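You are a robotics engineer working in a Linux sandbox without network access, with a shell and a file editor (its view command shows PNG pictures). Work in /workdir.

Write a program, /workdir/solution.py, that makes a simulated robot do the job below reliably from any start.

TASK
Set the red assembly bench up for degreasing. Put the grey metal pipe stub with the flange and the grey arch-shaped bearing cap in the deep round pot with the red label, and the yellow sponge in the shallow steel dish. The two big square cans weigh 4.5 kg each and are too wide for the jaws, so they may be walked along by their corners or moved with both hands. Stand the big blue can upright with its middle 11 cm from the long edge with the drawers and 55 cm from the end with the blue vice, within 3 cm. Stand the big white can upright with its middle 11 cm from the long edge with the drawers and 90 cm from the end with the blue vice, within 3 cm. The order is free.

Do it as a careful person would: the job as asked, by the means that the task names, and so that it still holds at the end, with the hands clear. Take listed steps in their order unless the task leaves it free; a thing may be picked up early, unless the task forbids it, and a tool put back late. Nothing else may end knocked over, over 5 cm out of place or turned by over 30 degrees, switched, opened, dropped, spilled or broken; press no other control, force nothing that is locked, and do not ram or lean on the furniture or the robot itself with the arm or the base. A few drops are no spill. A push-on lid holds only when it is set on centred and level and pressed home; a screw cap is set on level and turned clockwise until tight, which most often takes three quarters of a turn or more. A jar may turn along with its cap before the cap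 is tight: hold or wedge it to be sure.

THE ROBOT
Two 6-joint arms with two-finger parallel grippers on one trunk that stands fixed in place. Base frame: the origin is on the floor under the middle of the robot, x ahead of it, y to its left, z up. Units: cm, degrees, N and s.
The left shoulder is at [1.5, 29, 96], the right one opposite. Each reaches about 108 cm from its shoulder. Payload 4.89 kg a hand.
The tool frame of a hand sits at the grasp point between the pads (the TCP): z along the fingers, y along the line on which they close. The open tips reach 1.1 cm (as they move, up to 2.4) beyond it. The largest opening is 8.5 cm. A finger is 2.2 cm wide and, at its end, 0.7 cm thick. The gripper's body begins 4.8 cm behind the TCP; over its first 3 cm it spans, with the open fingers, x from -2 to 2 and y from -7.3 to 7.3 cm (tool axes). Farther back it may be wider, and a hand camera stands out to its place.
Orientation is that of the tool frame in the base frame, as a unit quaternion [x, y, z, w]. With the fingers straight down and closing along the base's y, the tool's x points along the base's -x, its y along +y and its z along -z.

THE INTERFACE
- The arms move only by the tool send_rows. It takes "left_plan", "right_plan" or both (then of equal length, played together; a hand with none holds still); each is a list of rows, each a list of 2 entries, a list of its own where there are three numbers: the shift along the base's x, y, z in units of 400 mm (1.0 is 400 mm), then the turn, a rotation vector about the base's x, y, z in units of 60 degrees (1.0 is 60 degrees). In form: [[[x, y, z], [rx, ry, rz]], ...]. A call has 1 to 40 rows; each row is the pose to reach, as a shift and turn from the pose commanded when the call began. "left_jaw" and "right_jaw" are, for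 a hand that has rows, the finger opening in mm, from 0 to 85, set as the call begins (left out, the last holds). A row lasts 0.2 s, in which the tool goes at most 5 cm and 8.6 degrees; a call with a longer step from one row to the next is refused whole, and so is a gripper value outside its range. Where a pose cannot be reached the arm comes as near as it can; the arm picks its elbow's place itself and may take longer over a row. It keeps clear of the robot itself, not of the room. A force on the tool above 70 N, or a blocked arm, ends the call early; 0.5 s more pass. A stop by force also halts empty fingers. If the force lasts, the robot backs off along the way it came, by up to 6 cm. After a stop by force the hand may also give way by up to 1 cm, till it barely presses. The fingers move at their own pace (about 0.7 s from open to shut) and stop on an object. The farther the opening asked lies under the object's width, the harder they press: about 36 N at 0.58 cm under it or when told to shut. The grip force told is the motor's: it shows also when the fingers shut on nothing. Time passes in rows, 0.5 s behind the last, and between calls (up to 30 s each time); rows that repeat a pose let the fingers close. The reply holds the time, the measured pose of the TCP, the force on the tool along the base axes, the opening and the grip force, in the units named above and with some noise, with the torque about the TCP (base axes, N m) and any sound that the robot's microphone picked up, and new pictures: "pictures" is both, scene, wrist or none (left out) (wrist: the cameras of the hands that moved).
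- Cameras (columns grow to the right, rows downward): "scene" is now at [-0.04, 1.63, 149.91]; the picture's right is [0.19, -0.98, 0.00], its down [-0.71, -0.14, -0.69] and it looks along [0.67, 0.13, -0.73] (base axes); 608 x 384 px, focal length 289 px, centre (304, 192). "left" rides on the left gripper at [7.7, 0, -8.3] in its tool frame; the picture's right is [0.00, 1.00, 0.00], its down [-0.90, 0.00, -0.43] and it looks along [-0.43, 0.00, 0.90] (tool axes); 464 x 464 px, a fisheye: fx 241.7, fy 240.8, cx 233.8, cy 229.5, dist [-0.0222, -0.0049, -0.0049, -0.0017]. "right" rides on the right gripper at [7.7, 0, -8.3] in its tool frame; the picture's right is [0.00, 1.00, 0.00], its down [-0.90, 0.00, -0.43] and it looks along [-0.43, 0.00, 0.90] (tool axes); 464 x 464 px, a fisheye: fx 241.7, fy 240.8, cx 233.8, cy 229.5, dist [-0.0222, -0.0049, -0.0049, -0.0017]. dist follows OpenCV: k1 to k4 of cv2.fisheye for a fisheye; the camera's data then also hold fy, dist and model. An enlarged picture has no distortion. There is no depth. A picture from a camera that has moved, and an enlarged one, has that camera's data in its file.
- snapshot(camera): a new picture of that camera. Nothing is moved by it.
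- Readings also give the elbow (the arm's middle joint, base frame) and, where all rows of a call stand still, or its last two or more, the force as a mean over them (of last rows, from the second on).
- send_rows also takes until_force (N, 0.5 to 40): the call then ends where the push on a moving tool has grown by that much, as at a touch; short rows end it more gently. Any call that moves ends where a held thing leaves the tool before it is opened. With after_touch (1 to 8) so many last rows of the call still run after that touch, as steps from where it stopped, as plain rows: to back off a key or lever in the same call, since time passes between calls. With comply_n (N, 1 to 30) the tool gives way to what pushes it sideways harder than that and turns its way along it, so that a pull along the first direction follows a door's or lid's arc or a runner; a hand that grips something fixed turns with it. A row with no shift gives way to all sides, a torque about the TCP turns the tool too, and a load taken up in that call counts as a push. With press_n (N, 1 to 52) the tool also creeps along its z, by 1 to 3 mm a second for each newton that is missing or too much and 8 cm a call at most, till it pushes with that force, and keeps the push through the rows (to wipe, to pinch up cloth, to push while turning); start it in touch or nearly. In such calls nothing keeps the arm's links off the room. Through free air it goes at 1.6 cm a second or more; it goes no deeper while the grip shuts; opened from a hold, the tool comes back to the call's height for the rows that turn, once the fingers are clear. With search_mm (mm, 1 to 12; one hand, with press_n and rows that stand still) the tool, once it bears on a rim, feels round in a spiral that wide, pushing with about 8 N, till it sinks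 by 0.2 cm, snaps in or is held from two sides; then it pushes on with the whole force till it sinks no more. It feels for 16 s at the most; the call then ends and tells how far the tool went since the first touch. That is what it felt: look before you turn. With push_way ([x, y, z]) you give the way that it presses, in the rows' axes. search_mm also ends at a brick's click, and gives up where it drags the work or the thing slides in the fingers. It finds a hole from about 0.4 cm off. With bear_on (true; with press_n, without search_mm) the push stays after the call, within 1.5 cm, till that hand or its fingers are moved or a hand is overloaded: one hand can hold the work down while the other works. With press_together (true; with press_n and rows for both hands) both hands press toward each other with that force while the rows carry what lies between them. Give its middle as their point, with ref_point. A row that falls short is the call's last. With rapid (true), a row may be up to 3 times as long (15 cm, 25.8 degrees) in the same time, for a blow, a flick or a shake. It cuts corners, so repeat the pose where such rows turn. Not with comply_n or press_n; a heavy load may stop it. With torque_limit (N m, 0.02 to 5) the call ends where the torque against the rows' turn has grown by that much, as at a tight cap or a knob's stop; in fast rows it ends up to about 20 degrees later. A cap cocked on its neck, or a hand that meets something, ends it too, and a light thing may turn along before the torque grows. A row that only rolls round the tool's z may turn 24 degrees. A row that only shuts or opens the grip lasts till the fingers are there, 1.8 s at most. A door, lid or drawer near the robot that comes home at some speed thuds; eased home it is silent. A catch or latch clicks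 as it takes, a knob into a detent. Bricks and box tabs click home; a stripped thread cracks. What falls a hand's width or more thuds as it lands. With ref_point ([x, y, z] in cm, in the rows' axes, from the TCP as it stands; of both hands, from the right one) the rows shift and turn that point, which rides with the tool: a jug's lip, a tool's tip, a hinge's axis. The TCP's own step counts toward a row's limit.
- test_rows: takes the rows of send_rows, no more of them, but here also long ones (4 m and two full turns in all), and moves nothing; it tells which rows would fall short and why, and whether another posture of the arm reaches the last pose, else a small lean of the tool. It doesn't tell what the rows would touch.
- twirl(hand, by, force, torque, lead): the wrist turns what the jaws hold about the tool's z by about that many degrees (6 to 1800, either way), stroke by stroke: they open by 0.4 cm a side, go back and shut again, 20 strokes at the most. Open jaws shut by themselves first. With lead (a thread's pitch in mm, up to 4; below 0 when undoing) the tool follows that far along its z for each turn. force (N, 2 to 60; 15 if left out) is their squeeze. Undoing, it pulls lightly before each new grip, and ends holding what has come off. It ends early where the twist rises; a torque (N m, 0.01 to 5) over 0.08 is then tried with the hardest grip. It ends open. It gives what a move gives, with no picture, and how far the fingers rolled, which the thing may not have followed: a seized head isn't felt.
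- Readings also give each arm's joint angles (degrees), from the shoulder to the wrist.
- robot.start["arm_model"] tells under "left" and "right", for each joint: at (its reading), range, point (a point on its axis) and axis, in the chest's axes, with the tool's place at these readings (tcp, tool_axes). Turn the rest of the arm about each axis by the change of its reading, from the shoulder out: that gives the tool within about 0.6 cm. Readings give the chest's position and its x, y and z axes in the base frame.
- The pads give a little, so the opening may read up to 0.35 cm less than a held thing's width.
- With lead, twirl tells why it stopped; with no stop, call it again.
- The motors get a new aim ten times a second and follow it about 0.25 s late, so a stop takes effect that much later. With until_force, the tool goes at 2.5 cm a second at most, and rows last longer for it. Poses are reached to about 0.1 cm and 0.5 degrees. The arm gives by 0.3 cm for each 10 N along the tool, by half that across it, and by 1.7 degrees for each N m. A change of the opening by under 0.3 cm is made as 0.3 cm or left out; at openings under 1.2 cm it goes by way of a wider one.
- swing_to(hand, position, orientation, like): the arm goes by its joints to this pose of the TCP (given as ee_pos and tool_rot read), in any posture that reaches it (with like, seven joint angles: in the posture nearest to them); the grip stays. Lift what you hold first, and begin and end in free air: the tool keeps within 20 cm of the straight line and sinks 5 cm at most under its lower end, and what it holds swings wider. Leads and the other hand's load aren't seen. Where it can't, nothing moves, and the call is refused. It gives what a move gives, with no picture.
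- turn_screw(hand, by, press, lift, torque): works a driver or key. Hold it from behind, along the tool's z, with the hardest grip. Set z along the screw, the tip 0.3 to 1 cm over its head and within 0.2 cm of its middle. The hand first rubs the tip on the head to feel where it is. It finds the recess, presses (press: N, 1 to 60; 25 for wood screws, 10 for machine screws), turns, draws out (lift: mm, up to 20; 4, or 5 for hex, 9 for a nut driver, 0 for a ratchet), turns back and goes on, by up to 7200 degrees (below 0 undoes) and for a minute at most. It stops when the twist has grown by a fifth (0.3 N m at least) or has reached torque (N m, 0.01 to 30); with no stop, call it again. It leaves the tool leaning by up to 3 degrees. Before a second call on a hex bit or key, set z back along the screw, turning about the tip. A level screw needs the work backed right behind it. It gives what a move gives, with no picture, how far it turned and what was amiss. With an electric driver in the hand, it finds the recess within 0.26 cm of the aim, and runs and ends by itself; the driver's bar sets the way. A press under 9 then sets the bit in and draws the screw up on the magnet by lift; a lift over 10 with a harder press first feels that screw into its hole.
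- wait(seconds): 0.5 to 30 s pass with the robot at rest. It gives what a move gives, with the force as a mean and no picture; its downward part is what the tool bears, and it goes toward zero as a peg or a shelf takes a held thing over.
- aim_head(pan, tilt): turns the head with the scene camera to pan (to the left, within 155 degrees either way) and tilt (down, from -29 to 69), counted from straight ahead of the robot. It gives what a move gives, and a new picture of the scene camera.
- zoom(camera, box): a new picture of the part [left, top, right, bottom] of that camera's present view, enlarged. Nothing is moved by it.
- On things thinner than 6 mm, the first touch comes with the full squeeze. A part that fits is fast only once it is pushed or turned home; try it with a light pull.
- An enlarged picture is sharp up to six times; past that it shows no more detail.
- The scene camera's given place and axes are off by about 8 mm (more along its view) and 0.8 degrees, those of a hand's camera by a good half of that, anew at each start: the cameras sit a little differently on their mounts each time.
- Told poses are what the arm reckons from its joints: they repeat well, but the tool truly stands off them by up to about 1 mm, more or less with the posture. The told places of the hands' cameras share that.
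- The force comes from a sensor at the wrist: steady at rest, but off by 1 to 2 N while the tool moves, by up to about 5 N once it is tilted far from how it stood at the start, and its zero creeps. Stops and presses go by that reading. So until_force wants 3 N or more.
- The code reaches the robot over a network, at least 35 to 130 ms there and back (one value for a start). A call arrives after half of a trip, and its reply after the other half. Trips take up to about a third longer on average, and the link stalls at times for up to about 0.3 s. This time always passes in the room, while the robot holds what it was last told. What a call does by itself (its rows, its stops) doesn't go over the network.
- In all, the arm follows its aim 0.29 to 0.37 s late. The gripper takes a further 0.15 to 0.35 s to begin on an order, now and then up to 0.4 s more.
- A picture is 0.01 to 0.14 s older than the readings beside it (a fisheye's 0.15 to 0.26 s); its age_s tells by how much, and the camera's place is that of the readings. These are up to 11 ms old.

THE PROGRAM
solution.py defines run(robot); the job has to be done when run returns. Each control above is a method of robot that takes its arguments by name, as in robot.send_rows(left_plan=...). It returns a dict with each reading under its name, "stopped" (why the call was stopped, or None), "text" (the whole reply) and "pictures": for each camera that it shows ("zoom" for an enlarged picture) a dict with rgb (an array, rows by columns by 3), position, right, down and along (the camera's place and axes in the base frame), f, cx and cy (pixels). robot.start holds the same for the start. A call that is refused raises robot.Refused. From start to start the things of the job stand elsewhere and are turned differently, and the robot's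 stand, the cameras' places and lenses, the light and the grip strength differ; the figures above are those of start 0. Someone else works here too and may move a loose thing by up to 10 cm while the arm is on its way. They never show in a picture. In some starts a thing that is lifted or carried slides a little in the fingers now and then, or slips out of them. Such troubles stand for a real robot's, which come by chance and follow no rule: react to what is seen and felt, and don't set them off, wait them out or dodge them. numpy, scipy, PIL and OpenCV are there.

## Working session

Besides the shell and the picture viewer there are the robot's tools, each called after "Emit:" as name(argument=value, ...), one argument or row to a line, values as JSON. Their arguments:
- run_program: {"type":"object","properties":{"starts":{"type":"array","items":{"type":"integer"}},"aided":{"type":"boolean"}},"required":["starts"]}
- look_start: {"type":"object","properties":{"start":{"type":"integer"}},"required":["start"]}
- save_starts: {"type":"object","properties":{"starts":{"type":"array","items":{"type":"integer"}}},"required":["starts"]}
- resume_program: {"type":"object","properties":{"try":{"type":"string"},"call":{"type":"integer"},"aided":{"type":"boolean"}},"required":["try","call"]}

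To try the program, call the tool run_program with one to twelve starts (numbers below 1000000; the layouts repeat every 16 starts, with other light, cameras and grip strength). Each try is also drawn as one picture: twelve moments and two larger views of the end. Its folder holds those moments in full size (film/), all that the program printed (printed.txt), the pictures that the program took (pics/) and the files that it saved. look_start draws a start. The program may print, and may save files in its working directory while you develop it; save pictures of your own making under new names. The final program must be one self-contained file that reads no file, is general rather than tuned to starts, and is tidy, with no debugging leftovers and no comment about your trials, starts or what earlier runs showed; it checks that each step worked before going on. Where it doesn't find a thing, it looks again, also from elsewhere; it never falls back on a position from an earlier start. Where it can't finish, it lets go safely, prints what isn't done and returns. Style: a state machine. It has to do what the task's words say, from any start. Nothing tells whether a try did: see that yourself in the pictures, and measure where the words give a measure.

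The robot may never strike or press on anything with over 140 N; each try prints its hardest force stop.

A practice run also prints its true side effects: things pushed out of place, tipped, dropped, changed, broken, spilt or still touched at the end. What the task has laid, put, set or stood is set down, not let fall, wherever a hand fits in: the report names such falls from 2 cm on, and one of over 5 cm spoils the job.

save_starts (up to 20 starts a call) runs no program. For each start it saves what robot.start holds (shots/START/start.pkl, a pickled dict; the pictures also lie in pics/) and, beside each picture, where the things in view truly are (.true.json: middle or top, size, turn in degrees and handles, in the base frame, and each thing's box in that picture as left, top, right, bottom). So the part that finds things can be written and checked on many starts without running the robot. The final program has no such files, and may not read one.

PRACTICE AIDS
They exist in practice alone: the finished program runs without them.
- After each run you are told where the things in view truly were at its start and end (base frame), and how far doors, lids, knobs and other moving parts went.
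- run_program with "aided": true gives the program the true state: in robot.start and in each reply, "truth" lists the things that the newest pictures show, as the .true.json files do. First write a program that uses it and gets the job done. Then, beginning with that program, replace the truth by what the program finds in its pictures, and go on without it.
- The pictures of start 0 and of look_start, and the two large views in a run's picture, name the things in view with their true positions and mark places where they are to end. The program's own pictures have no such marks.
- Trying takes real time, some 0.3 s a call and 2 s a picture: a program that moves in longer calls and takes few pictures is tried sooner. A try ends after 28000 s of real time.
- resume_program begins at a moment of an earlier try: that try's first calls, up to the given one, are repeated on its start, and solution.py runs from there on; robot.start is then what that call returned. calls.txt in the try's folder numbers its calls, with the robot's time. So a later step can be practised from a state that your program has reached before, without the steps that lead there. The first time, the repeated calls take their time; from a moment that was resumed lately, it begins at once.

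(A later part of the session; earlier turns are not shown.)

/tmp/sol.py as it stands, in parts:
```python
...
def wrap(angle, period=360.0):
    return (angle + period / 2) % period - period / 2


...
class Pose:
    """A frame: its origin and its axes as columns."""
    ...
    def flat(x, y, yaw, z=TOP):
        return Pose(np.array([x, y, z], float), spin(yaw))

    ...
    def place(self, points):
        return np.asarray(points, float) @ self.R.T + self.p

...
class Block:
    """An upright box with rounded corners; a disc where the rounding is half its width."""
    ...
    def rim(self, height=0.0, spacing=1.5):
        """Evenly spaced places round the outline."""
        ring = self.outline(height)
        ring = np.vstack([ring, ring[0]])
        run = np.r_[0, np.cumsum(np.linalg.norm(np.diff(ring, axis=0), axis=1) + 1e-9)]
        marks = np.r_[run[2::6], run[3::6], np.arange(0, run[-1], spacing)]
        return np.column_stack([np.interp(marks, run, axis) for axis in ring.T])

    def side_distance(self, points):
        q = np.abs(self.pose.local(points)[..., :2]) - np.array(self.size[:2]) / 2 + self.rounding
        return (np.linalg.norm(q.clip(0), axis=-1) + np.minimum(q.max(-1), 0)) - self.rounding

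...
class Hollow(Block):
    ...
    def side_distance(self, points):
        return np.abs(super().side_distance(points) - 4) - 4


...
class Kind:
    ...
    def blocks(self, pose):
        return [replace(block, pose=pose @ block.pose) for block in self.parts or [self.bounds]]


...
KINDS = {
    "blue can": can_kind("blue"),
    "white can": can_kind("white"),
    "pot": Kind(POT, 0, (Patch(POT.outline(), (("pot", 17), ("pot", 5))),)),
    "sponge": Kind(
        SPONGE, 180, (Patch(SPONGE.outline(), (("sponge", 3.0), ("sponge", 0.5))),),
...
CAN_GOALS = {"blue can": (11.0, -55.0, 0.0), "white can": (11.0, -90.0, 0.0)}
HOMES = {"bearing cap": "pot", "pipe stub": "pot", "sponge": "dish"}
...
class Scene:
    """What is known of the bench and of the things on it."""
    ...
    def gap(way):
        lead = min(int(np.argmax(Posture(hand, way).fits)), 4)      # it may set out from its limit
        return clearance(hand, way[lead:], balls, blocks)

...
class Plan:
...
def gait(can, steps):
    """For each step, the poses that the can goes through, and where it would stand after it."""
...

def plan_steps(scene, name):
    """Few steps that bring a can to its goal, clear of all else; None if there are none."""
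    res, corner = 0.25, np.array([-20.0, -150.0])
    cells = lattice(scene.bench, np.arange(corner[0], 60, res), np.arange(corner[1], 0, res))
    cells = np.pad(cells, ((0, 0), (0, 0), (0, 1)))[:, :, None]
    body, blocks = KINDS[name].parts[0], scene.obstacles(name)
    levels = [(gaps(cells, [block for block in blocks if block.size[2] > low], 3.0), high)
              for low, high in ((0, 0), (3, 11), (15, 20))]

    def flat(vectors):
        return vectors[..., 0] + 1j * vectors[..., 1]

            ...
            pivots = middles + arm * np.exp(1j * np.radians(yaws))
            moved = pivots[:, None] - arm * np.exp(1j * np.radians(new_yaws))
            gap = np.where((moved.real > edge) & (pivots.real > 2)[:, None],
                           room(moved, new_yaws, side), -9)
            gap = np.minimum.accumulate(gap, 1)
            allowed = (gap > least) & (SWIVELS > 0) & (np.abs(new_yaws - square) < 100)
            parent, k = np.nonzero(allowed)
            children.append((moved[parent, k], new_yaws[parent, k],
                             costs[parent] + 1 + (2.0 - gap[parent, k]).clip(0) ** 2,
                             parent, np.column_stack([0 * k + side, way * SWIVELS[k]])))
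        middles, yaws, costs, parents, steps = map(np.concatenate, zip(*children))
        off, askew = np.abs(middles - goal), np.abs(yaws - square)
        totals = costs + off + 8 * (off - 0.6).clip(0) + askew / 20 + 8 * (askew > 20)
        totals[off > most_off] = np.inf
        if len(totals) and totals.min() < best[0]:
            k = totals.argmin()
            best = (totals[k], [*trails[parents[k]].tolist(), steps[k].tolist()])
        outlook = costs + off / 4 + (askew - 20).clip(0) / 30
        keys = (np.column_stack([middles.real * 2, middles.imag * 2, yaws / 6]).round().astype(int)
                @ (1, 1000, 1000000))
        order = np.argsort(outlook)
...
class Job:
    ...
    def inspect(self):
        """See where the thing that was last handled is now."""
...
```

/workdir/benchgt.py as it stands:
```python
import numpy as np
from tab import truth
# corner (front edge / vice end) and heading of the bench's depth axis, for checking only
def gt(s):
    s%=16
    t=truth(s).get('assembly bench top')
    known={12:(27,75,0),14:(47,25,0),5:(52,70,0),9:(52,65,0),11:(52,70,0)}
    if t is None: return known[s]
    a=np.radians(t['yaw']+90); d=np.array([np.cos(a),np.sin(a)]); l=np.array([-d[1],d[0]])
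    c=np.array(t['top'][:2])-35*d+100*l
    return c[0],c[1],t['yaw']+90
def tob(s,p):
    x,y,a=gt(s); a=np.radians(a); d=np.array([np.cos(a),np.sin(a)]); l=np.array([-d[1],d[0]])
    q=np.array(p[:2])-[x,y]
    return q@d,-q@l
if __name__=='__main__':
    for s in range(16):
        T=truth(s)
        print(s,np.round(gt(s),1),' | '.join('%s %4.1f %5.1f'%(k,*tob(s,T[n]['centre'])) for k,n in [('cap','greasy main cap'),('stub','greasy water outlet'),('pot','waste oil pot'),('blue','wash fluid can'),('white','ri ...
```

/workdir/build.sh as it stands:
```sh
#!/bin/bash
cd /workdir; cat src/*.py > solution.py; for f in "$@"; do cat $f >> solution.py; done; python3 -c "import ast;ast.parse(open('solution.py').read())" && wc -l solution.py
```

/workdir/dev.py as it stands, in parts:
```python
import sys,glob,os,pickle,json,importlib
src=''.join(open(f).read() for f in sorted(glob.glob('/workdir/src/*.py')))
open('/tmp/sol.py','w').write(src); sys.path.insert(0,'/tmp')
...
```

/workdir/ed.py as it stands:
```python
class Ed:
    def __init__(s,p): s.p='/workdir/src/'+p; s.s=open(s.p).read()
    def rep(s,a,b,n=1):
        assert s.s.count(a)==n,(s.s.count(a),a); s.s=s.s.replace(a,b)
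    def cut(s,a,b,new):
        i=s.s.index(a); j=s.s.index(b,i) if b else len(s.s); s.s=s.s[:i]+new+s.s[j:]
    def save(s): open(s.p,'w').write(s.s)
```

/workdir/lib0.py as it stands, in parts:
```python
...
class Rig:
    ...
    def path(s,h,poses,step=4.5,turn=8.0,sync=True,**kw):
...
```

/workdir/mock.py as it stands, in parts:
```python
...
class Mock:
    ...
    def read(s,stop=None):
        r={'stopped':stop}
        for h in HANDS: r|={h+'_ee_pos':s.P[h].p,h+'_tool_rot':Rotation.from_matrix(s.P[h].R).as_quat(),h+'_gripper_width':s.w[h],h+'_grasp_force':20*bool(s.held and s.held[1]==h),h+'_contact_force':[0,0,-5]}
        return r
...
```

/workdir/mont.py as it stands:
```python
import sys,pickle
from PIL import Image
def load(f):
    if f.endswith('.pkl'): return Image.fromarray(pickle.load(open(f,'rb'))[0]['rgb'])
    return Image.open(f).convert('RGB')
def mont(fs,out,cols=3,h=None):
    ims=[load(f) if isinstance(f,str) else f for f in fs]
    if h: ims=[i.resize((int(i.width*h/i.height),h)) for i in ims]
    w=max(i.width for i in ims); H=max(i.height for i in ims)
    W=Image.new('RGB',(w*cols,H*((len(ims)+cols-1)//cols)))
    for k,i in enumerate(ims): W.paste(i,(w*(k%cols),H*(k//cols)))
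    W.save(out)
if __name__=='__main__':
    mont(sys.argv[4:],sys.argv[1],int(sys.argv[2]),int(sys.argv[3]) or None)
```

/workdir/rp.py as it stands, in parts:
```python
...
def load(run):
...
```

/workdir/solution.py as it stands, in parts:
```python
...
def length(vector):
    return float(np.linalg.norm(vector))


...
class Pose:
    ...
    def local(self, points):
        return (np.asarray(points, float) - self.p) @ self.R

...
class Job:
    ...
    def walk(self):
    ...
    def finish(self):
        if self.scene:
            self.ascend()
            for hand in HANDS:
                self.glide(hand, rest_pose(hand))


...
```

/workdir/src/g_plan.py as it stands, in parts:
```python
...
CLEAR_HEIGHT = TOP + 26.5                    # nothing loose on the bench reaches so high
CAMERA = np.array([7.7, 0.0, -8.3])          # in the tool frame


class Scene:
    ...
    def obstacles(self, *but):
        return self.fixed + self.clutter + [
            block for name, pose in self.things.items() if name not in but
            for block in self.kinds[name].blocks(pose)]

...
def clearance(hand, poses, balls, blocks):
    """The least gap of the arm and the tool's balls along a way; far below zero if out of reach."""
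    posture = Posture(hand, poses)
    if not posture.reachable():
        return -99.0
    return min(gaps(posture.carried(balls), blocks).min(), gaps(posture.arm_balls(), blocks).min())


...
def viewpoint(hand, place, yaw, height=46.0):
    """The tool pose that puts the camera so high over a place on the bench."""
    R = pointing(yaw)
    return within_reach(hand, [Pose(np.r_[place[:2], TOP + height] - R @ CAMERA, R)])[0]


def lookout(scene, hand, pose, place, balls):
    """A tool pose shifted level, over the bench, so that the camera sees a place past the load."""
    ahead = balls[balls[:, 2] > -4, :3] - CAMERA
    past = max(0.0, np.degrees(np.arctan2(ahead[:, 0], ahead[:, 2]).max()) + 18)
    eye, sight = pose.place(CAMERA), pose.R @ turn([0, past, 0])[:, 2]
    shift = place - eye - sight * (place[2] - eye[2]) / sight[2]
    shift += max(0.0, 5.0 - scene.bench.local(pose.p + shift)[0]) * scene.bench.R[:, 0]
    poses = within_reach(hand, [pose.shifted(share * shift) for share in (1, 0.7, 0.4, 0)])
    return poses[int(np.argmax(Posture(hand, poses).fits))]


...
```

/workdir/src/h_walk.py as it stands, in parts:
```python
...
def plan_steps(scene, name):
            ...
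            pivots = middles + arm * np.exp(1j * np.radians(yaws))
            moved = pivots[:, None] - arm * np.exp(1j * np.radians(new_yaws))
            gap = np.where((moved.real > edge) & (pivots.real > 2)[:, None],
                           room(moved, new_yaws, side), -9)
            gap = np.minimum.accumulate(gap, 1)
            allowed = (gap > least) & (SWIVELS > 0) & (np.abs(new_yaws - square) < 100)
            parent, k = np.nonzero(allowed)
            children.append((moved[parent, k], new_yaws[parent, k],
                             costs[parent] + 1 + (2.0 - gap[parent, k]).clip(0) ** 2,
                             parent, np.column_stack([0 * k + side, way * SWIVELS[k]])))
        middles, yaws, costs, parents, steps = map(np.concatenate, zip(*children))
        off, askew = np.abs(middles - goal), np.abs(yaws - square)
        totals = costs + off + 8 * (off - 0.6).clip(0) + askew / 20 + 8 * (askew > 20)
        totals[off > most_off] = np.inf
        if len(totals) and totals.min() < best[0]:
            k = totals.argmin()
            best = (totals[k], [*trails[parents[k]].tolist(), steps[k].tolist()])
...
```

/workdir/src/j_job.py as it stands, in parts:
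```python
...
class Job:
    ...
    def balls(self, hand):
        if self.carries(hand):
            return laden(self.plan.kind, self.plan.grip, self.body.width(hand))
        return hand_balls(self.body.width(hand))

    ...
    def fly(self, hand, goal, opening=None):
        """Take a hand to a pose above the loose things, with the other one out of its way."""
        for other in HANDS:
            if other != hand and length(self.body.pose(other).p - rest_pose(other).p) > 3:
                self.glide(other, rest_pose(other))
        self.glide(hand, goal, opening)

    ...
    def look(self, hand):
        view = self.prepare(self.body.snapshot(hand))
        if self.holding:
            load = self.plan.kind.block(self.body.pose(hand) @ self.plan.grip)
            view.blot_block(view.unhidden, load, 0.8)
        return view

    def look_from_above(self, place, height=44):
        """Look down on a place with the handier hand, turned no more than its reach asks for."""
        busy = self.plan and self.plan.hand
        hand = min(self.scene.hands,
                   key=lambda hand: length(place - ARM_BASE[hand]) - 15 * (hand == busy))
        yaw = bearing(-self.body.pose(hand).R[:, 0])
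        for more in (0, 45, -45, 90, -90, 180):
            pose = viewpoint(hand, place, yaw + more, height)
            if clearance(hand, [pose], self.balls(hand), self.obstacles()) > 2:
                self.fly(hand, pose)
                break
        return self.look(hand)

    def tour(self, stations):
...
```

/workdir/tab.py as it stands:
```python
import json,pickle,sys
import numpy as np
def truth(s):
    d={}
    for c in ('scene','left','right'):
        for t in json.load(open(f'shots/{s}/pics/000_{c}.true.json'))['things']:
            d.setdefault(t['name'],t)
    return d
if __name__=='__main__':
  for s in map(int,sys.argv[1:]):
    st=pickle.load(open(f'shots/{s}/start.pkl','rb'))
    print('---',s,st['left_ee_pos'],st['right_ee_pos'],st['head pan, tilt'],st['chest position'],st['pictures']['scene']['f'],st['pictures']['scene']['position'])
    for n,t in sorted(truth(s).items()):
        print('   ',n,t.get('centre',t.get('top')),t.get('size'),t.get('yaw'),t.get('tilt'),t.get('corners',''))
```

```bash
cd /workdir && cat > /tmp/e12.py <<'E'
import sys; sys.path.insert(0,'/workdir')
from dev import *
import inspect, sol, time
from multiprocessing import Pool
SC=pickle.load(open('/workdir/scenes.pkl','rb'))
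src=inspect.getsource(sol.plan_steps)
V={'now':[],'a':[('8 * (askew > 20)','3 * (askew > 20)')],
'b':[('8 * (askew > 20)','3 * (askew > 20)'),('(2.0 - gap[parent, k]).clip(0) ** 2','2 * (2.0 - gap[parent, k]).clip(0) ** 2')],
'c':[('8 * (askew > 20)','3 * (askew > 20)'),('(2.0 - gap[parent, k]).clip(0) ** 2','1.5 * (2.5 - gap[parent, k]).clip(0) ** 2')]}
F={}
for n,r in V.items():
    s=src
    for a,b in r: assert a in s; s=s.replace(a,b)
    g=dict(vars(sol)); exec(s,g); F[n]=g['plan_steps']
def one(l):
    line='%2d '%l
    for n,f in F.items():
        d=SC[l]; W=Scene(Pose.flat(*gt(l))); W.things={k:Pose.flat(*v) for k,v in d['things'].items() if k not in HOMES}; W.clutter=[Block(Pose.flat(x,y,a),z,r) for x,y,a,z,r in d['clutter']]
        line+='| %s '%n
        for c in CAN_GOALS:
            st=f(W,c)
            if not st: line+=' None '; continue
            loose=[b for k in W.things if k!=c for b in W.kinds[k].blocks(W.things[k]) if k not in CAN_GOALS]+W.clutter
            least=9
            for poses,end in gait(W.things[c],st):
                for p in poses:
                    for b in loose:
                        pts=p.place(KINDS[c].parts[0].rim(0)); least=min(least,b.side_distance(pts).min())
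            W.things[c]=end; line+='%2d g%.1f y%4.0f '%(len(st),least,wrap(end.yaw-W.bench.yaw))
    return line
with Pool(2) as p:
    for l in p.imap(one,range(16)): print(l,flush=True)
E
OMP_NUM_THREADS=1 python3 /tmp/e12.py
```

```text
 0 | now  6 g3.2 y  18  9 g1.0 y  18 | a  6 g3.2 y  18  9 g1.0 y  18 | b  6 g3.2 y  18  9 g1.0 y  18 | c  8 g3.2 y  18  9 g1.1 y  18 
 1 | now  7 g4.9 y   0  6 g4.3 y   6 | a  7 g4.9 y   0  6 g4.3 y   6 | b  7 g4.9 y   0  6 g4.3 y   6 | c  7 g4.9 y   0  6 g4.3 y   6 
 2 | now  8 g9.0 y  -6  9 g2.9 y  18 | a  8 g9.0 y  -6  9 g2.9 y  18 | b  8 g9.0 y  -6  9 g2.9 y  18 | c  8 g9.0 y  -6  9 g3.5 y  18 
 3 | now  5 g9.0 y   0  9 g4.2 y  18 | a  5 g9.0 y   0  9 g4.2 y  18 | b  5 g9.0 y   0  9 g4.2 y  18 | c  6 g9.0 y   6  9 g4.7 y  18 
 4 | now  5 g6.8 y   0  7 g1.1 y   6 | a  5 g6.8 y   0  7 g1.1 y   6 | b  5 g6.8 y   0  7 g1.1 y   6 | c  5 g6.8 y   0  7 g1.1 y   6 
 5 | now  8 g5.3 y -18  6 g2.0 y -12 | a  8 g5.3 y -18  6 g2.0 y -12 | b  8 g5.3 y -18  6 g2.0 y -12 | c  8 g5.3 y -18  7 g4.1 y   0 
 6 | now  8 g9.0 y -12  8 g-0.0 y  18 | a  8 g9.0 y -12  8 g-0.0 y  18 | b  8 g9.0 y -12  9 g0.4 y  12 | c  8 g9.0 y -12  8 g0.7 y  18 
 7 | now  6 g9.0 y -18  6 g2.2 y  18 | a  6 g9.0 y -18  6 g2.2 y  18 | b  6 g9.0 y -18  6 g2.2 y  18 | c  7 g9.0 y -12  6 g0.7 y  18 
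 8 | now  6 g4.1 y -12  7 g2.6 y   0 | a  6 g4.1 y -12  7 g2.6 y   0 | b  6 g4.1 y -12  7 g2.6 y   0 | c  6 g4.1 y -12  7 g1.1 y   6 
 9 | now  7 g4.1 y  -6  5 g5.9 y   0 | a  7 g4.1 y  -6  5 g5.9 y   0 | b  7 g4.1 y  -6  5 g5.9 y   0 | c  7 g4.4 y -12  5 g5.9 y   0 
10 | now  8 g7.2 y  -6  8 g3.1 y  12 | a  8 g7.2 y  -6  8 g3.1 y  12 | b  8 g7.2 y  -6  8 g3.7 y  12 | c  7 g8.2 y -12  8 g3.2 y   6 
11 | now  8 g4.1 y -18  7 g6.4 y   0 | a  8 g4.1 y -18  7 g6.4 y   0 | b  8 g4.1 y -18  7 g6.4 y   0 | c  8 g3.6 y  -6  7 g6.4 y   0 
12 | now  7 g7.8 y   0  5 g2.4 y   0 | a  7 g7.8 y   0  5 g2.4 y   0 | b  7 g7.8 y   0  5 g2.4 y   0 | c  7 g7.8 y   0  5 g2.4 y   0 
13 | now  7 g8.0 y  12  6 g1.5 y  18 | a  7 g8.0 y  12  6 g1.5 y  18 | b  7 g8.0 y  12  6 g1.5 y  18 | c  7 g8.0 y   0  6 g1.5 y  18 
14 | now  7 g7.5 y -18  7 g3.0 y   6 | a  7 g7.5 y -18  7 g3.0 y   6 | b  7 g7.5 y -18  7 g2.2 y   6 | c  7 g7.5 y -18  7 g2.2 y   6 
15 | now  None  6 g7.8 y  12 | a  None  6 g7.8 y  12 | b  None  6 g7.8 y  12 | c  None  6 g7.8 y  12 
```

```bash
cd /workdir && python3 - <<'E'
from ed import Ed
e=Ed('h_walk.py')
e.rep('8 * (askew > 20)','3 * (askew > 20)')
e.rep('costs[parent] + 1 + (2.0 - gap[parent, k]).clip(0) ** 2,','costs[parent] + 1 + 2 * (2.0 - gap[parent, k]).clip(0) ** 2,')
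e.save()
e=Ed('a_base.py')
e.s='''"""Set the red assembly bench up for degreasing.

The hand cameras survey the bench and match each thing's outline against the wood. The bearing
cap and the pipe stub are then set into the pot and the sponge into the dish, and the two cans
are walked on their corners to their places. Job, at the end of the file, is the state machine:

    find_bench > survey > choose > approach > grasp > carry > set_down > release > inspect
                                                    > walk             > release > inspect

inspect leads back to choose, a step that fails its check leads to recover, and review looks
over the whole job before finish.
"""
'''+e.s
e.save()
E
./build.sh; awk 'length>100' solution.py; python3 -m pyflakes solution.py 2>&1 | head; python3 - <<'E'
import ast,re,collections
s=open('/workdir/solution.py').read(); t=ast.parse(s)
names=set()
for n in ast.walk(t):
    if isinstance(n,(ast.FunctionDef,ast.ClassDef)): names.add(n.name)
    if isinstance(n,ast.Name) and isinstance(n.ctx,ast.Store): names.add(n.id)
    if isinstance(n,ast.Attribute) and isinstance(n.ctx,ast.Store): names.add(n.attr)
    if isinstance(n,ast.arg): names.add(n.arg)
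print([n for n in names if len(re.findall(r'\b%s\b'%n,s))<2])
E
```

```text
1627 solution.py
python3.13: No module named pyflakes
['__matmul__']
```

```bash
cd /workdir && OMP_NUM_THREADS=1 NP=2 timeout 550 python3 mock.py 0.15 0:1 2>&1 | tail -20; ./build.sh tail.py
```

```text
(7, 7, 0.15) BAD ['bearing cap'] 144 ['drop bearing cap [ 29. -12.]'] {'Not done: the bearing cap.': 1} 18s
failed 1 of 16 rows over cans [   2. 1054.]
1678 solution.py
```

Emit:
run_program(
  starts=[192,194,195,196,198,199,206,207],
)

```text
start 192: the program ran to its end; ended at 344 s after 134 calls; force stops 0; side effects: none; picture: runs/027_start192/film.png
truly, at the start (base frame, cm): greasy water outlet middle [60.8, -14.2, 91.0], turned 91.0 degrees; waste oil pot middle [71.0, 49.0, 96.5], turned -169.0 degrees; greasy main cap middle [51.4, 22.3, 89.1], turned -18.0 degrees; sponge middle [79.3, -25.6, 89.6]; nut dish middle [65.8, -33.3, 89.2], turned 102.0 degrees; wash fluid can middle [68.4, 30.5, 99.7], turned -180.0 degrees; assembly bench top top [82.0, -25.0, 88.0], turned -90.0 degrees; rinse aid can middle [70.9, 1.5, 99.7], turned -180.0 degrees
truly, at the end (base frame, cm): greasy water outlet middle [70.4, 49.3, 93.6], turned 178.0 degrees; waste oil pot middle [71.0, 49.0, 96.5], turned -169.0 degrees; sponge middle [65.7, -33.1, 89.9]; nut dish middle [65.8, -33.3, 89.2], turned 102.0 degrees; wash fluid can middle [58.7, 20.2, 99.7], turned -159.0 degrees; assembly bench top top [82.0, -25.0, 88.0], turned -90.0 degrees; rinse aid can middle [57.7, -14.3, 99.7], turned -160.0 degrees; blue vice screw middle [43.8, 63.5, 96.1], turned to 864.0 degrees (shut 0.0, open 5760.0)
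truly, parts that move: vacuum tester clamp slides from 0 (shut) to 71 (open) mm: 0 at the start, 0 to 0 on the way, 0 at the end; blanking clamp lever turns from 0 (shut) to 90 (open) degrees: 0 at the start, 0 to 0 on the way, 0 at the end; sprung blanking pad slides from 0 (shut) to 9 (open) mm: -0 at the start, -0 to -0 on the way, -0 at the end; vacuum pump switch turns from 0 (shut) to 90 (open) degrees: 0 at the start, 0 to 0 on the way, 0 at the end; blue vice jaw slides from 0 (shut) to 80 (open) mm: 12 at the start, 12 to 12 on the way, 12 at the end; blue vice screw turns from 0 (shut) to 5760 (open) degrees: 864 at the start, 864 to 864 on the way, 864 at the end; torque zero key slides from 0 (shut) to 4 (open) mm: -0 at the start, -0 to -0 on the way, -0 at the end; packer lever turns from 0 (shut) to 80 (open) degrees: -0 at the start, -0 to -0 on the way, -0 at the end

start 194: the program ran to its end; ended at 418 s after 172 calls; force stops 0; side effects: none; picture: runs/027_start194/film.png
truly, at the start (base frame, cm): greasy water outlet middle [58.2, 10.5, 91.0], turned -37.0 degrees; waste oil pot middle [78.5, 49.7, 96.5], turned 106.0 degrees; greasy main cap middle [59.7, 26.9, 89.1], turned 146.0 degrees; sponge middle [63.5, -18.1, 89.6]; nut dish middle [84.0, -26.3, 89.2], turned -14.0 degrees; wash fluid can middle [78.2, 8.0, 99.7], turned -180.0 degrees; assembly bench top top [87.0, -25.0, 88.0], turned -90.0 degrees; rinse aid can middle [84.5, -7.0, 99.7], turned -180.0 degrees
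truly, at the end (base frame, cm): greasy water outlet middle [78.4, 48.9, 93.6], turned 105.0 degrees; waste oil pot middle [78.5, 49.7, 96.5], turned 106.0 degrees; sponge middle [83.8, -26.2, 89.9]; nut dish middle [84.0, -26.3, 89.2], turned -14.0 degrees; wash fluid can middle [63.2, 19.4, 99.7], turned 89.0 degrees; assembly bench top top [87.0, -25.0, 88.0], turned -90.0 degrees; rinse aid can middle [62.9, -14.2, 99.7], turned -160.0 degrees; blue vice screw middle [48.7, 63.5, 96.1], turned to 864.0 degrees (shut 0.0, open 5760.0)
truly, parts that move: vacuum tester clamp slides from 0 (shut) to 71 (open) mm: 0 at the start, 0 to 0 on the way, 0 at the end; blanking clamp lever turns from 0 (shut) to 90 (open) degrees: 0 at the start, 0 to 0 on the way, 0 at the end; sprung blanking pad slides from 0 (shut) to 9 (open) mm: -0 at the start, -0 to -0 on the way, -0 at the end; blue vice jaw slides from 0 (shut) to 80 (open) mm: 12 at the start, 12 to 12 on the way, 12 at the end; blue vice screw turns from 0 (shut) to 5760 (open) degrees: 864 at the start, 864 to 864 on the way, 864 at the end; vacuum pump switch turns from 0 (shut) to 90 (open) degrees: 0 at the start, 0 to 0 on the way, 0 at the end; torque zero key slides from 0 (shut) to 4 (open) mm: -0 at the start, -0 to -0 on the way, -0 at the end; packer lever turns from 0 (shut) to 80 (open) degrees: -0 at the start, -0 to -0 on the way, -0 at the end

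start 195: the program ran to its end; ended at 399 s after 163 calls; force stops 0; side effects: none; picture: runs/027_start195/film.png
truly, at the start (base frame, cm): greasy water outlet middle [68.1, -1.8, 91.0], turned -167.0 degrees; waste oil pot middle [86.9, 62.5, 96.5], turned -4.0 degrees; greasy main cap middle [61.6, 25.8, 89.1], turned -71.0 degrees; sponge middle [74.4, -44.4, 89.6]; nut dish middle [62.6, -42.7, 89.2], turned 94.0 degrees; wash fluid can middle [79.0, 12.0, 99.7], turned -180.0 degrees; assembly bench top top [92.0, -30.0, 88.0], turned -90.0 degrees; rinse aid can middle [86.2, -3.2, 99.7], turned -180.0 degrees
truly, at the end (base frame, cm): waste oil pot middle [86.9, 62.5, 96.5], turned -4.0 degrees; sponge middle [62.8, -42.5, 89.9]; nut dish middle [62.6, -42.7, 89.2], turned 94.0 degrees; wash fluid can middle [68.0, 15.7, 99.7], turned 178.0 degrees; assembly bench top top [92.0, -30.0, 88.0], turned -90.0 degrees; rinse aid can middle [68.1, -19.6, 99.7], turned -160.0 degrees; blue vice screw middle [53.8, 58.5, 96.1], turned to 864.0 degrees (shut 0.0, open 5760.0)
truly, parts that move: vacuum tester clamp slides from 0 (shut) to 71 (open) mm: 0 at the start, 0 to 0 on the way, 0 at the end; blanking clamp lever turns from 0 (shut) to 90 (open) degrees: 0 at the start, 0 to 0 on the way, 0 at the end; sprung blanking pad slides from 0 (shut) to 9 (open) mm: -0 at the start, -0 to -0 on the way, -0 at the end; vacuum pump switch turns from 0 (shut) to 90 (open) degrees: 0 at the start, 0 to 0 on the way, 0 at the end; blue vice jaw slides from 0 (shut) to 80 (open) mm: 12 at the start, 12 to 12 on the way, 12 at the end; blue vice screw turns from 0 (shut) to 5760 (open) degrees: 864 at the start, 864 to 864 on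 the way, 864 at the end; torque zero key slides from 0 (shut) to 4 (open) mm: -0 at the start, -0 to -0 on the way, -0 at the end; packer lever turns from 0 (shut) to 80 (open) degrees: -0 at the start, -0 to -0 on the way, -0 at the end

start 196: the program ran to its end; ended at 297 s after 112 calls; force stops 0; side effects: none; picture: runs/027_start196/film.png
truly, at the start (base frame, cm): greasy water outlet middle [31.8, -59.7, 91.0], turned -111.0 degrees; waste oil pot middle [83.4, -30.1, 96.5], turned 167.0 degrees; greasy main cap middle [49.0, -31.6, 89.1], turned -127.0 degrees; sponge middle [30.1, -90.0, 89.6]; nut dish middle [13.1, -76.0, 89.2], turned 97.0 degrees; wash fluid can middle [54.3, -49.1, 99.7], turned 135.0 degrees; assembly bench top top [36.8, -86.3, 88.0], turned -135.0 degrees; rinse aid can middle [43.8, -72.4, 99.7], turned 135.0 degrees; blue vice screw middle [72.3, 3.3, 96.1], turned to 864.0 degrees (shut 0.0, open 5760.0)
truly, at the end (base frame, cm): greasy water outlet middle [83.5, -29.5, 93.6], turned 64.0 degrees; waste oil pot middle [83.4, -30.1, 96.5], turned 167.0 degrees; greasy main cap middle [82.1, -29.6, 89.5], turned 74.0 degrees; sponge middle [13.0, -76.0, 89.9]; nut dish middle [13.1, -76.0, 89.2], turned 97.0 degrees; wash fluid can middle [52.5, -37.7, 99.7], turned 126.0 degrees; assembly bench top top [36.8, -86.3, 88.0], turned -135.0 degrees; rinse aid can middle [27.5, -62.1, 99.7], turned 142.0 degrees; blanking clamp lever middle [63.8, -81.1, 128.2], turned to 0.0 degrees (shut 0.0, open 90.0)
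truly, parts that move: blue vice screw turns from 0 (shut) to 5760 (open) degrees: 864 at the start, 864 to 864 on the way, 864 at the end; blue vice jaw slides from 0 (shut) to 80 (open) mm: 12 at the start, 12 to 12 on the way, 12 at the end; sprung blanking pad slides from 0 (shut) to 9 (open) mm: -0 at the start, -0 to -0 on the way, -0 at the end; blanking clamp lever turns from 0 (shut) to 90 (open) degrees: 0 at the start, 0 to 0 on the way, 0 at the end; vacuum pump switch turns from 0 (shut) to 90 (open) degrees: 0 at the start, 0 to 0 on the way, 0 at the end; vacuum tester clamp slides from 0 (shut) to 71 (open) mm: 0 at the start, 0 to 0 on the way, 0 at the end; torque zero key slides from 0 (shut) to 4 (open) mm: -0 at the start, -0 to -0 on the way, -0 at the end; heater start key slides from 0 (shut) to 4 (open) mm: -0 at the start, -0 to -0 on the way, -0 at the end

start 198: the program ran to its end; ended at 406 s after 165 calls; force stops 0; side effects: none; picture: runs/027_start198/film.png
truly, at the start (base frame, cm): greasy water outlet middle [40.9, -49.1, 91.0], turned -6.0 degrees; waste oil pot middle [82.3, -17.7, 96.5], turned -57.0 degrees; greasy main cap middle [57.0, -30.7, 89.1], turned -92.0 degrees; sponge middle [44.0, -84.5, 89.6]; nut dish middle [22.5, -76.6, 89.2], turned -100.0 degrees; wash fluid can middle [61.0, -57.9, 99.7], turned 135.0 degrees; assembly bench top top [43.8, -86.3, 88.0], turned -135.0 degrees; rinse aid can middle [53.2, -71.4, 99.7], turned 135.0 degrees
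truly, at the end (base frame, cm): greasy water outlet middle [82.9, -17.1, 93.2], turned -29.0 degrees; waste oil pot middle [82.3, -17.7, 96.5], turned -57.0 degrees; greasy main cap middle [83.4, -18.0, 89.5], turned -126.0 degrees; sponge middle [22.5, -76.5, 89.9]; nut dish middle [22.5, -76.6, 89.2], turned -100.0 degrees; wash fluid can middle [58.9, -37.7, 99.7], turned 122.0 degrees; assembly bench top top [43.8, -86.3, 88.0], turned -135.0 degrees; rinse aid can middle [34.3, -62.9, 99.7], turned 152.0 degrees
truly, parts that move: blue vice jaw slides from 0 (shut) to 80 (open) mm: 12 at the start, 12 to 12 on the way, 12 at the end; blue vice screw turns from 0 (shut) to 5760 (open) degrees: 864 at the start, 864 to 864 on the way, 864 at the end; vacuum tester clamp slides from 0 (shut) to 71 (open) mm: 0 at the start, 0 to 0 on the way, 0 at the end; sprung blanking pad slides from 0 (shut) to 9 (open) mm: -0 at the start, -0 to -0 on the way, -0 at the end; torque zero key slides from 0 (shut) to 4 (open) mm: -0 at the start, -0 to -0 on the way, -0 at the end; packer lever turns from 0 (shut) to 80 (open) degrees: -0 at the start, -0 to -0 on the way, -0 at the end; heater start key slides from 0 (shut) to 4 (open) mm: -0 at the start, -0 to -0 on the way, -0 at the end; heater setting dial turns from 0 (shut) to 120 (open) degrees: 0 at the start, 0 to 0 on the way, 0 at the end
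carry: stopped in row 7 (right hand): the held thing left the tool; the commanded pose is now the measured one

start 199: the program ran to its end; ended at 459 s after 204 calls; force stops 0; side effects: none; picture: runs/027_start199/film.png
truly, at the start (base frame, cm): greasy water outlet middle [59.9, -28.1, 91.0], turned -130.0 degrees; waste oil pot middle [75.9, 40.9, 96.5], turned 79.0 degrees; greasy main cap middle [60.1, 20.9, 89.1], turned 176.0 degrees; sponge middle [72.9, -52.5, 89.6]; nut dish middle [63.0, -41.5, 89.2], turned 180.0 degrees; wash fluid can middle [68.8, -1.5, 99.7], turned -180.0 degrees; assembly bench top top [87.0, -35.0, 88.0], turned -90.0 degrees; rinse aid can middle [76.7, -18.5, 99.7], turned -180.0 degrees
truly, at the end (base frame, cm): greasy water outlet middle [75.6, 40.1, 93.6], turned 101.0 degrees; waste oil pot middle [75.9, 40.9, 96.5], turned 78.0 degrees; sponge middle [63.0, -41.4, 89.9]; nut dish middle [63.0, -41.5, 89.2], turned 180.0 degrees; wash fluid can middle [62.9, 9.8, 99.7], turned 95.0 degrees; assembly bench top top [87.0, -35.0, 88.0], turned -90.0 degrees; rinse aid can middle [63.3, -24.9, 99.7], turned -162.0 degrees; blue vice screw middle [48.8, 53.5, 96.1], turned to 864.0 degrees (shut 0.0, open 5760.0)
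truly, parts that move: vacuum tester clamp slides from 0 (shut) to 71 (open) mm: 0 at the start, 0 to 0 on the way, 0 at the end; blanking clamp lever turns from 0 (shut) to 90 (open) degrees: 0 at the start, 0 to 0 on the way, 0 at the end; sprung blanking pad slides from 0 (shut) to 9 (open) mm: -0 at the start, -0 to -0 on the way, -0 at the end; vacuum pump switch turns from 0 (shut) to 90 (open) degrees: 0 at the start, 0 to 0 on the way, 0 at the end; blue vice jaw slides from 0 (shut) to 80 (open) mm: 12 at the start, 12 to 12 on the way, 12 at the end; blue vice screw turns from 0 (shut) to 5760 (open) degrees: 864 at the start, 864 to 864 on the way, 864 at the end; torque zero key slides from 0 (shut) to 4 (open) mm: -0 at the start, -0 to -0 on the way, -0 at the end; heater start key slides from 0 (shut) to 4 (open) mm: -0 at the start, -0 to -0 on the way, -0 at the end
grasp: the bearing cap is not between the fingers
walk: stopped in row 13 (left hand): the held thing left the tool; the commanded pose is now the measured one
walk: stopped in row 19 (left hand): the held thing left the tool; the commanded pose is now the measured one

start 206: the program ran to its end; ended at 425 s after 186 calls; force stops 0; side effects: none; picture: runs/027_start206/film.png
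truly, at the start (base frame, cm): greasy water outlet middle [53.2, -72.0, 91.0], turned -179.0 degrees; waste oil pot middle [75.1, -8.2, 96.5], turned 28.0 degrees; greasy main cap middle [64.6, -25.9, 89.1], turned -159.0 degrees; sponge middle [77.6, -76.7, 89.6]; nut dish middle [60.4, -86.2, 89.2], turned -148.0 degrees; wash fluid can middle [61.8, -39.3, 99.7], turned -180.0 degrees; rinse aid can middle [77.0, -61.6, 99.7], turned -180.0 degrees; blue vice screw middle [43.8, 13.5, 96.1], turned to 864.0 degrees (shut 0.0, open 5760.0); blue vice jaw middle [52.4, 15.0, 95.9], slid to 1.2 (shut 0.0, open 8.0)
truly, at the end (base frame, cm): waste oil pot middle [75.1, -8.2, 96.5], turned 28.0 degrees; greasy main cap middle [74.5, -6.6, 89.5], turned 101.0 degrees; sponge middle [60.3, -86.1, 89.9]; nut dish middle [60.3, -86.1, 89.2], turned -148.0 degrees; wash fluid can middle [58.0, -30.0, 99.7], turned 90.0 degrees; rinse aid can middle [58.2, -64.4, 99.7], turned -169.0 degrees
truly, parts that move: blue vice screw turns from 0 (shut) to 5760 (open) degrees: 864 at the start, 864 to 864 on the way, 864 at the end; blue vice jaw slides from 0 (shut) to 80 (open) mm: 12 at the start, 12 to 12 on the way, 12 at the end; vacuum tester clamp slides from 0 (shut) to 71 (open) mm: 0 at the start, 0 to 0 on the way, 0 at the end; sprung blanking pad slides from 0 (shut) to 9 (open) mm: -0 at the start, -0 to -0 on the way, -0 at the end; blanking clamp lever turns from 0 (shut) to 90 (open) degrees: 0 at the start, 0 to 0 on the way, 0 at the end; vacuum pump switch turns from 0 (shut) to 90 (open) degrees: 0 at the start, 0 to 0 on the way, 0 at the end; torque zero key slides from 0 (shut) to 4 (open) mm: -0 at the start, -0 to -0 on the way, -0 at the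 end; heater start key slides from 0 (shut) to 4 (open) mm: -0 at the start, -0 to -0 on the way, -0 at the end

start 207: the program ran to its end; ended at 384 s after 148 calls; force stops 0; side effects: none; picture: runs/027_start207/film.png
truly, at the start (base frame, cm): greasy water outlet middle [59.7, 11.5, 91.0], turned -86.0 degrees; waste oil pot middle [87.5, 55.4, 96.5], turned -175.0 degrees; greasy main cap middle [65.6, 64.8, 89.1], turned 160.0 degrees; sponge middle [89.6, -12.5, 89.6]; nut dish middle [62.9, -20.3, 89.2], turned -158.0 degrees; wash fluid can middle [65.2, 27.8, 99.7], turned -180.0 degrees; assembly bench top top [92.0, -5.0, 88.0], turned -90.0 degrees; rinse aid can middle [79.4, 13.0, 99.7], turned -180.0 degrees
truly, at the end (base frame, cm): waste oil pot middle [87.5, 55.4, 96.5], turned -175.0 degrees; sponge middle [63.2, -20.4, 89.9]; nut dish middle [62.8, -20.2, 89.2], turned -159.0 degrees; wash fluid can middle [68.2, 39.9, 99.7], turned 159.0 degrees; assembly bench top top [92.0, -5.0, 88.0], turned -90.0 degrees; rinse aid can middle [68.5, 5.5, 99.7], turned -170.0 degrees
truly, parts that move: vacuum tester clamp slides from 0 (shut) to 71 (open) mm: 0 at the start, 0 to 0 on the way, 0 at the end; blanking clamp lever turns from 0 (shut) to 90 (open) degrees: 0 at the start, 0 to 0 on the way, 0 at the end; sprung blanking pad slides from 0 (shut) to 9 (open) mm: -0 at the start, -0 to -0 on the way, -0 at the end; vacuum pump switch turns from 0 (shut) to 90 (open) degrees: 0 at the start, 0 to 0 on the way, 0 at the end; blue vice jaw slides from 0 (shut) to 80 (open) mm: 12 at the start, 12 to 12 on the way, 12 at the end; blue vice screw turns from 0 (shut) to 5760 (open) degrees: 864 at the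 start, 864 to 864 on the way, 864 at the end; heater setting dial turns from 0 (shut) to 120 (open) degrees: 0 at the start, 0 to 0 on the way, 0 at the end; torque zero key slides from 0 (shut) to 4 (open) mm: -0 at the start, -0 to -0 on the way, -0 at the end
```

```bash
cd /workdir; ls runs/027_start195; cat > potview.py <<'E'
"""Crop of the pot from the last hand picture taken over it, for each run given."""
import sys,glob,json,os,re
import numpy as np
from PIL import Image,ImageDraw
from mont import mont
POTS={0:(71,49),2:(78.5,49.7),3:(86.9,62.5),4:(83.4,-30.1),6:(82.3,-17.7),7:(75.9,40.9),14:(75.1,-8.2),15:(87.5,55.4)}
import pickle
SC=pickle.load(open('scenes.pkl','rb'))
fs=[]
for d in sorted(sum((glob.glob('runs/%s*'%a) for a in sys.argv[1:]),[])):
    s=int(d.split('start')[1]); pot=np.array([*SC[s%16]['things']['pot'][:2],90.0]); best=None
    for f in sorted(glob.glob(d+'/pics/*_[lr]*.json')):
        if '.true' in f: continue
        c=json.load(open(f)); 
        if np.hypot(*(np.array(c['position'])-pot)[:2])<6: best=(f,c)
    if not best: print(d,'no view'); continue
    f,c=best; q=np.array([c['right'],c['down'],c['along']])@(pot-c['position']); r=np.hypot(*q[:2]); a=np.arctan2(r,q[2])
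    u,v=c['cx']+c['f']*a*q[0]/r,c['cy']+c['f']*a*q[1]/r
    im=Image.open(f[:-4]+'png').convert('RGB').crop((int(u-85),int(v-85),int(u+85),int(v+85))).resize((340,340),Image.BICUBIC)
    im=Image.fromarray((255*(np.array(im)/255)**0.7).astype(np.uint8)); ImageDraw.Draw(im).text((4,4),'%d %s'%(s,os.path.basename(f)),fill='yellow'); o='/tmp/_p%d.png'%s; im.save(o); fs.append(o)
mont(fs,'/tmp/m.png',4,340)
E
python3 potview.py 027
```

```text
calls.txt
film
film.png
pics
printed.txt
replies.pkl
solution.py
trace.txt
```

View /tmp/m.png

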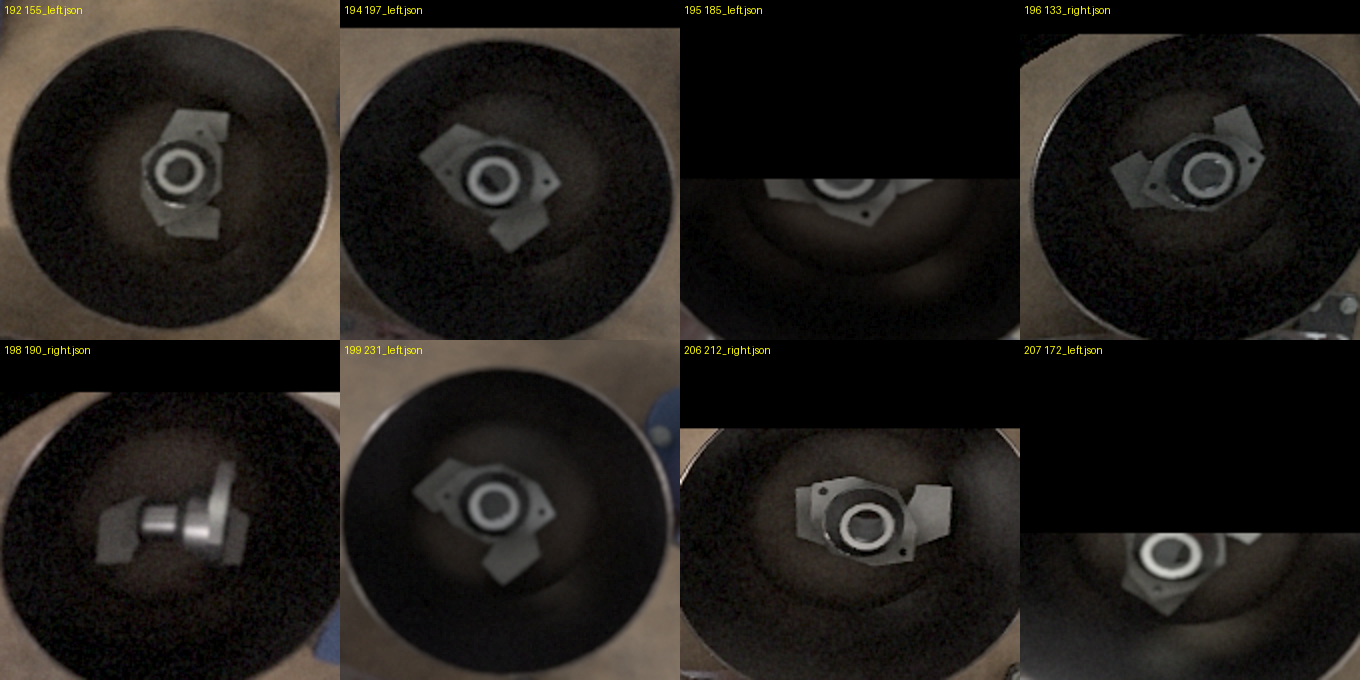

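```bash
cd /workdir && for d in runs/027*; do echo $d $(grep 'metal' $d/trace.txt | awk '{printf "%.0f ", $2}') '| pot' $(grep 'locate pot 1' $d/trace.txt | awk '{printf "%s ", $4}'); done; grep -n 'STATE\|!!\|plan\|stub' runs/027_start198/trace.txt | cut -c1-120 | sed -n 12,50p
```

```text
runs/027_start192 32 83 | pot 0.78 0.72 0.74 0.79 0.73 0.51 0.83 0.49
runs/027_start194 42 87 | pot 0.77 0.80 0.73 0.80 0.78 0.52
runs/027_start195 37 87 | pot 0.80 0.81 0.78 0.80 0.85
runs/027_start196 40 98 | pot 0.68 0.73 0.64 0.78 0.51 0.81 0.50
runs/027_start198 39 79 | pot 0.80 0.78 0.53 0.54 0.77 0.79 0.42 0.81 0.44
runs/027_start199 37 80 | pot 0.48 0.50 0.59 0.60 0.85 0.80 0.81 0.80 0.58 0.80 0.47
runs/027_start206 29 81 | pot 0.27 0.68 0.79 0.58 0.81 0.46 0.54 0.57 0.55 0.71 0.55 0.79 0.56
runs/027_start207 34 82 | pot 0.25 0.73 0.70 0.67 0.76 0.61 0.52 0.51 0.71 0.54
45:STATE release bearing cap
49:STATE inspect bearing cap
54:STATE choose bearing cap
55:    plan pipe stub right False () cpu 0.2
56:STATE approach pipe stub
61:    locate pipe stub 1 0.87 [ 40.88 -49.01] -6 
62:STATE grasp pipe stub
65:    locate pipe stub 1 0.55 [ 42.29 -49.28] 5 
67:STATE carry pipe stub
71:  !! Setback('stopped in row 7 (right hand): the held thing left the tool; the commanded pose is now the measured one
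72:STATE recover pipe stub
75:STATE inspect pipe stub
79:    locate pipe stub 1 0.47 [ 69.53 -25.88] 75 
80:    locate pipe stub* 1 0.79 [ 69.49 -25.37] 17 
81:STATE choose pipe stub
82:    plan pipe stub right True () cpu 0.1
83:STATE approach pipe stub
89:    locate pipe stub 1 0.47 [ 69.32 -26.04] 75 
90:    locate pipe stub* 1 0.81 [ 69.26 -25.37] 17 
91:STATE grasp pipe stub
94:STATE carry pipe stub
100:STATE set_down pipe stub
103:STATE release pipe stub
107:STATE inspect pipe stub
114:    locate pipe stub 1 0.47 [ 34.36 -61.03] 14 
115:    locate pipe stub* 1 0.80 [ 35.06 -60.79] -46 
116:STATE choose pipe stub
117:    plan pipe stub right False () cpu 1.1
118:STATE approach pipe stub
125:    locate pipe stub 1 0.47 [ 34.36 -61.03] 14 
126:    locate pipe stub* 1 0.81 [ 35.06 -60.79] -46 
127:STATE grasp pipe stub
130:STATE carry pipe stub
135:STATE set_down pipe stub
138:STATE release pipe stub
142:STATE inspect pipe stub
147:STATE choose pipe stub
148:    plan sponge right False () cpu 0.3
149:STATE approach sponge
```

```bash
cd /workdir && python3 - <<'E'
from ed import Ed
e=Ed('j_job.py')
e.rep('''        """Look down on a place with the handier hand, turned no more than its reach asks for."""''','''        """Look down on a place with the handier hand, turned no more than a good view asks for."""''')
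e.rep('''        for more in (0, 45, -45, 90, -90, 180):
            pose = viewpoint(hand, place, yaw + more, height)
            if clearance(hand, [pose], self.balls(hand), self.obstacles()) > 2:
                self.fly(hand, pose)
                break
        return self.look(hand)
''','''        poses = [viewpoint(hand, place, yaw + more, height) for more in (0, 45, -45, 90, -90, 180)]
        poses = [pose for pose in poses
                 if clearance(hand, [pose], self.balls(hand), self.obstacles()) > 2]
        if poses:
            self.fly(hand, max(poses, key=lambda pose: min(facing(pose, place), 0.8)))
        return self.look(hand)
''')
e.save()
e=Ed('g_plan.py')
e.rep('''CAMERA = np.array([7.7, 0.0, -8.3])          # in the tool frame
''','''CAMERA = np.array([7.7, 0.0, -8.3])          # in the tool frame
CAMERA_AXIS = np.array([-0.43, 0.0, 0.9])
''')
e.rep('''def lookout(scene''','''def facing(pose, place):
    """How near a place lies to the middle of the picture, as a cosine, for a tool pose."""
    sight = pose.local(place) - CAMERA
    return sight @ CAMERA_AXIS / length(sight)


def lookout(scene''')
e.save()
E
./build.sh; awk 'length>100' solution.py; OMP_NUM_THREADS=1 NP=2 timeout 570 python3 mock.py 0.3 1:4 2>&1 | tail -20
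```

```text
1634 solution.py
(0, 100, 0.3)  [] 129 ['drop sponge [  24. -118.]'] {'set_down: the sponge slipped out': 1} 14s
(1, 101, 0.3)  [] 144 ['drop bearing cap [ 12. -37.]', 'fell in pot', 'drop pipe stub [  6. -78.]', 'drop sponge* [  11. -104.]', 'drop sponge [  23. -114.]', 'drop sponge* [   7. -102.]'] {'set_down: the bearing cap slipped out': 1, 'set_down: the sponge slipped out': 3} 12s
(3, 103, 0.3)  [] 182 ['drop bearing cap [13.  3.]', 'drop bearing cap* [20.  2.]', 'fell in pot', 'drop sponge [  22. -119.]', 'drop sponge [  15. -112.]', 'drop sponge [  21. -119.]'] {'set_down: the sponge slipped out': 1} 20s
(7, 107, 0.3)  [] 135 ['fell in pot'] {'set_down: the bearing cap slipped out': 1} 14s
(10, 110, 0.3)  [] 156 ['drop sponge [   8. -104.]', 'drop sponge* [  15. -100.]', 'drop sponge [  31. -103.]'] {'set_down: the sponge slipped out': 2} 14s
(13, 113, 0.3)  [] 148 ['drop bearing cap [  6. -25.]', 'drop sponge* [  6. -98.]', 'drop sponge [  7. -93.]'] {'set_down: the sponge slipped out': 1} 16s
(2, 202, 0.3)  [] 156 ['drop sponge [  18. -112.]', 'drop sponge [  26. -109.]'] {'set_down: the sponge slipped out': 1} 16s
(12, 212, 0.3)  [] 113 ['drop sponge [  21. -110.]', 'drop sponge* [   5. -119.]'] {'set_down: the sponge slipped out': 1} 10s
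(14, 214, 0.3)  [] 140 ['drop bearing cap [ 19. -51.]', 'drop sponge [  21. -117.]'] {'set_down: the sponge slipped out': 1} 13s
(2, 302, 0.3) BAD ['bearing cap'] 162 ['drop bearing cap [ 31. -13.]', 'drop pipe stub [ 10. -69.]'] {'set_down: the pipe stub slipped out': 1, 'Not done: the bearing cap.': 1} 18s
(6, 306, 0.3)  [] 141 ['drop sponge [  7. -99.]'] {'set_down: the sponge slipped out': 1} 16s
(8, 308, 0.3)  [] 113 ['fell in pot', 'drop sponge [  20. -112.]'] {'set_down: the bearing cap slipped out': 1, 'set_down: the sponge slipped out': 1} 11s
(9, 309, 0.3)  [] 122 ['fell in pot', 'drop sponge [  16. -112.]'] {'set_down: the pipe stub slipped out': 1} 12s
failed 1 of 48 rows over cans [   2. 3364.]
```

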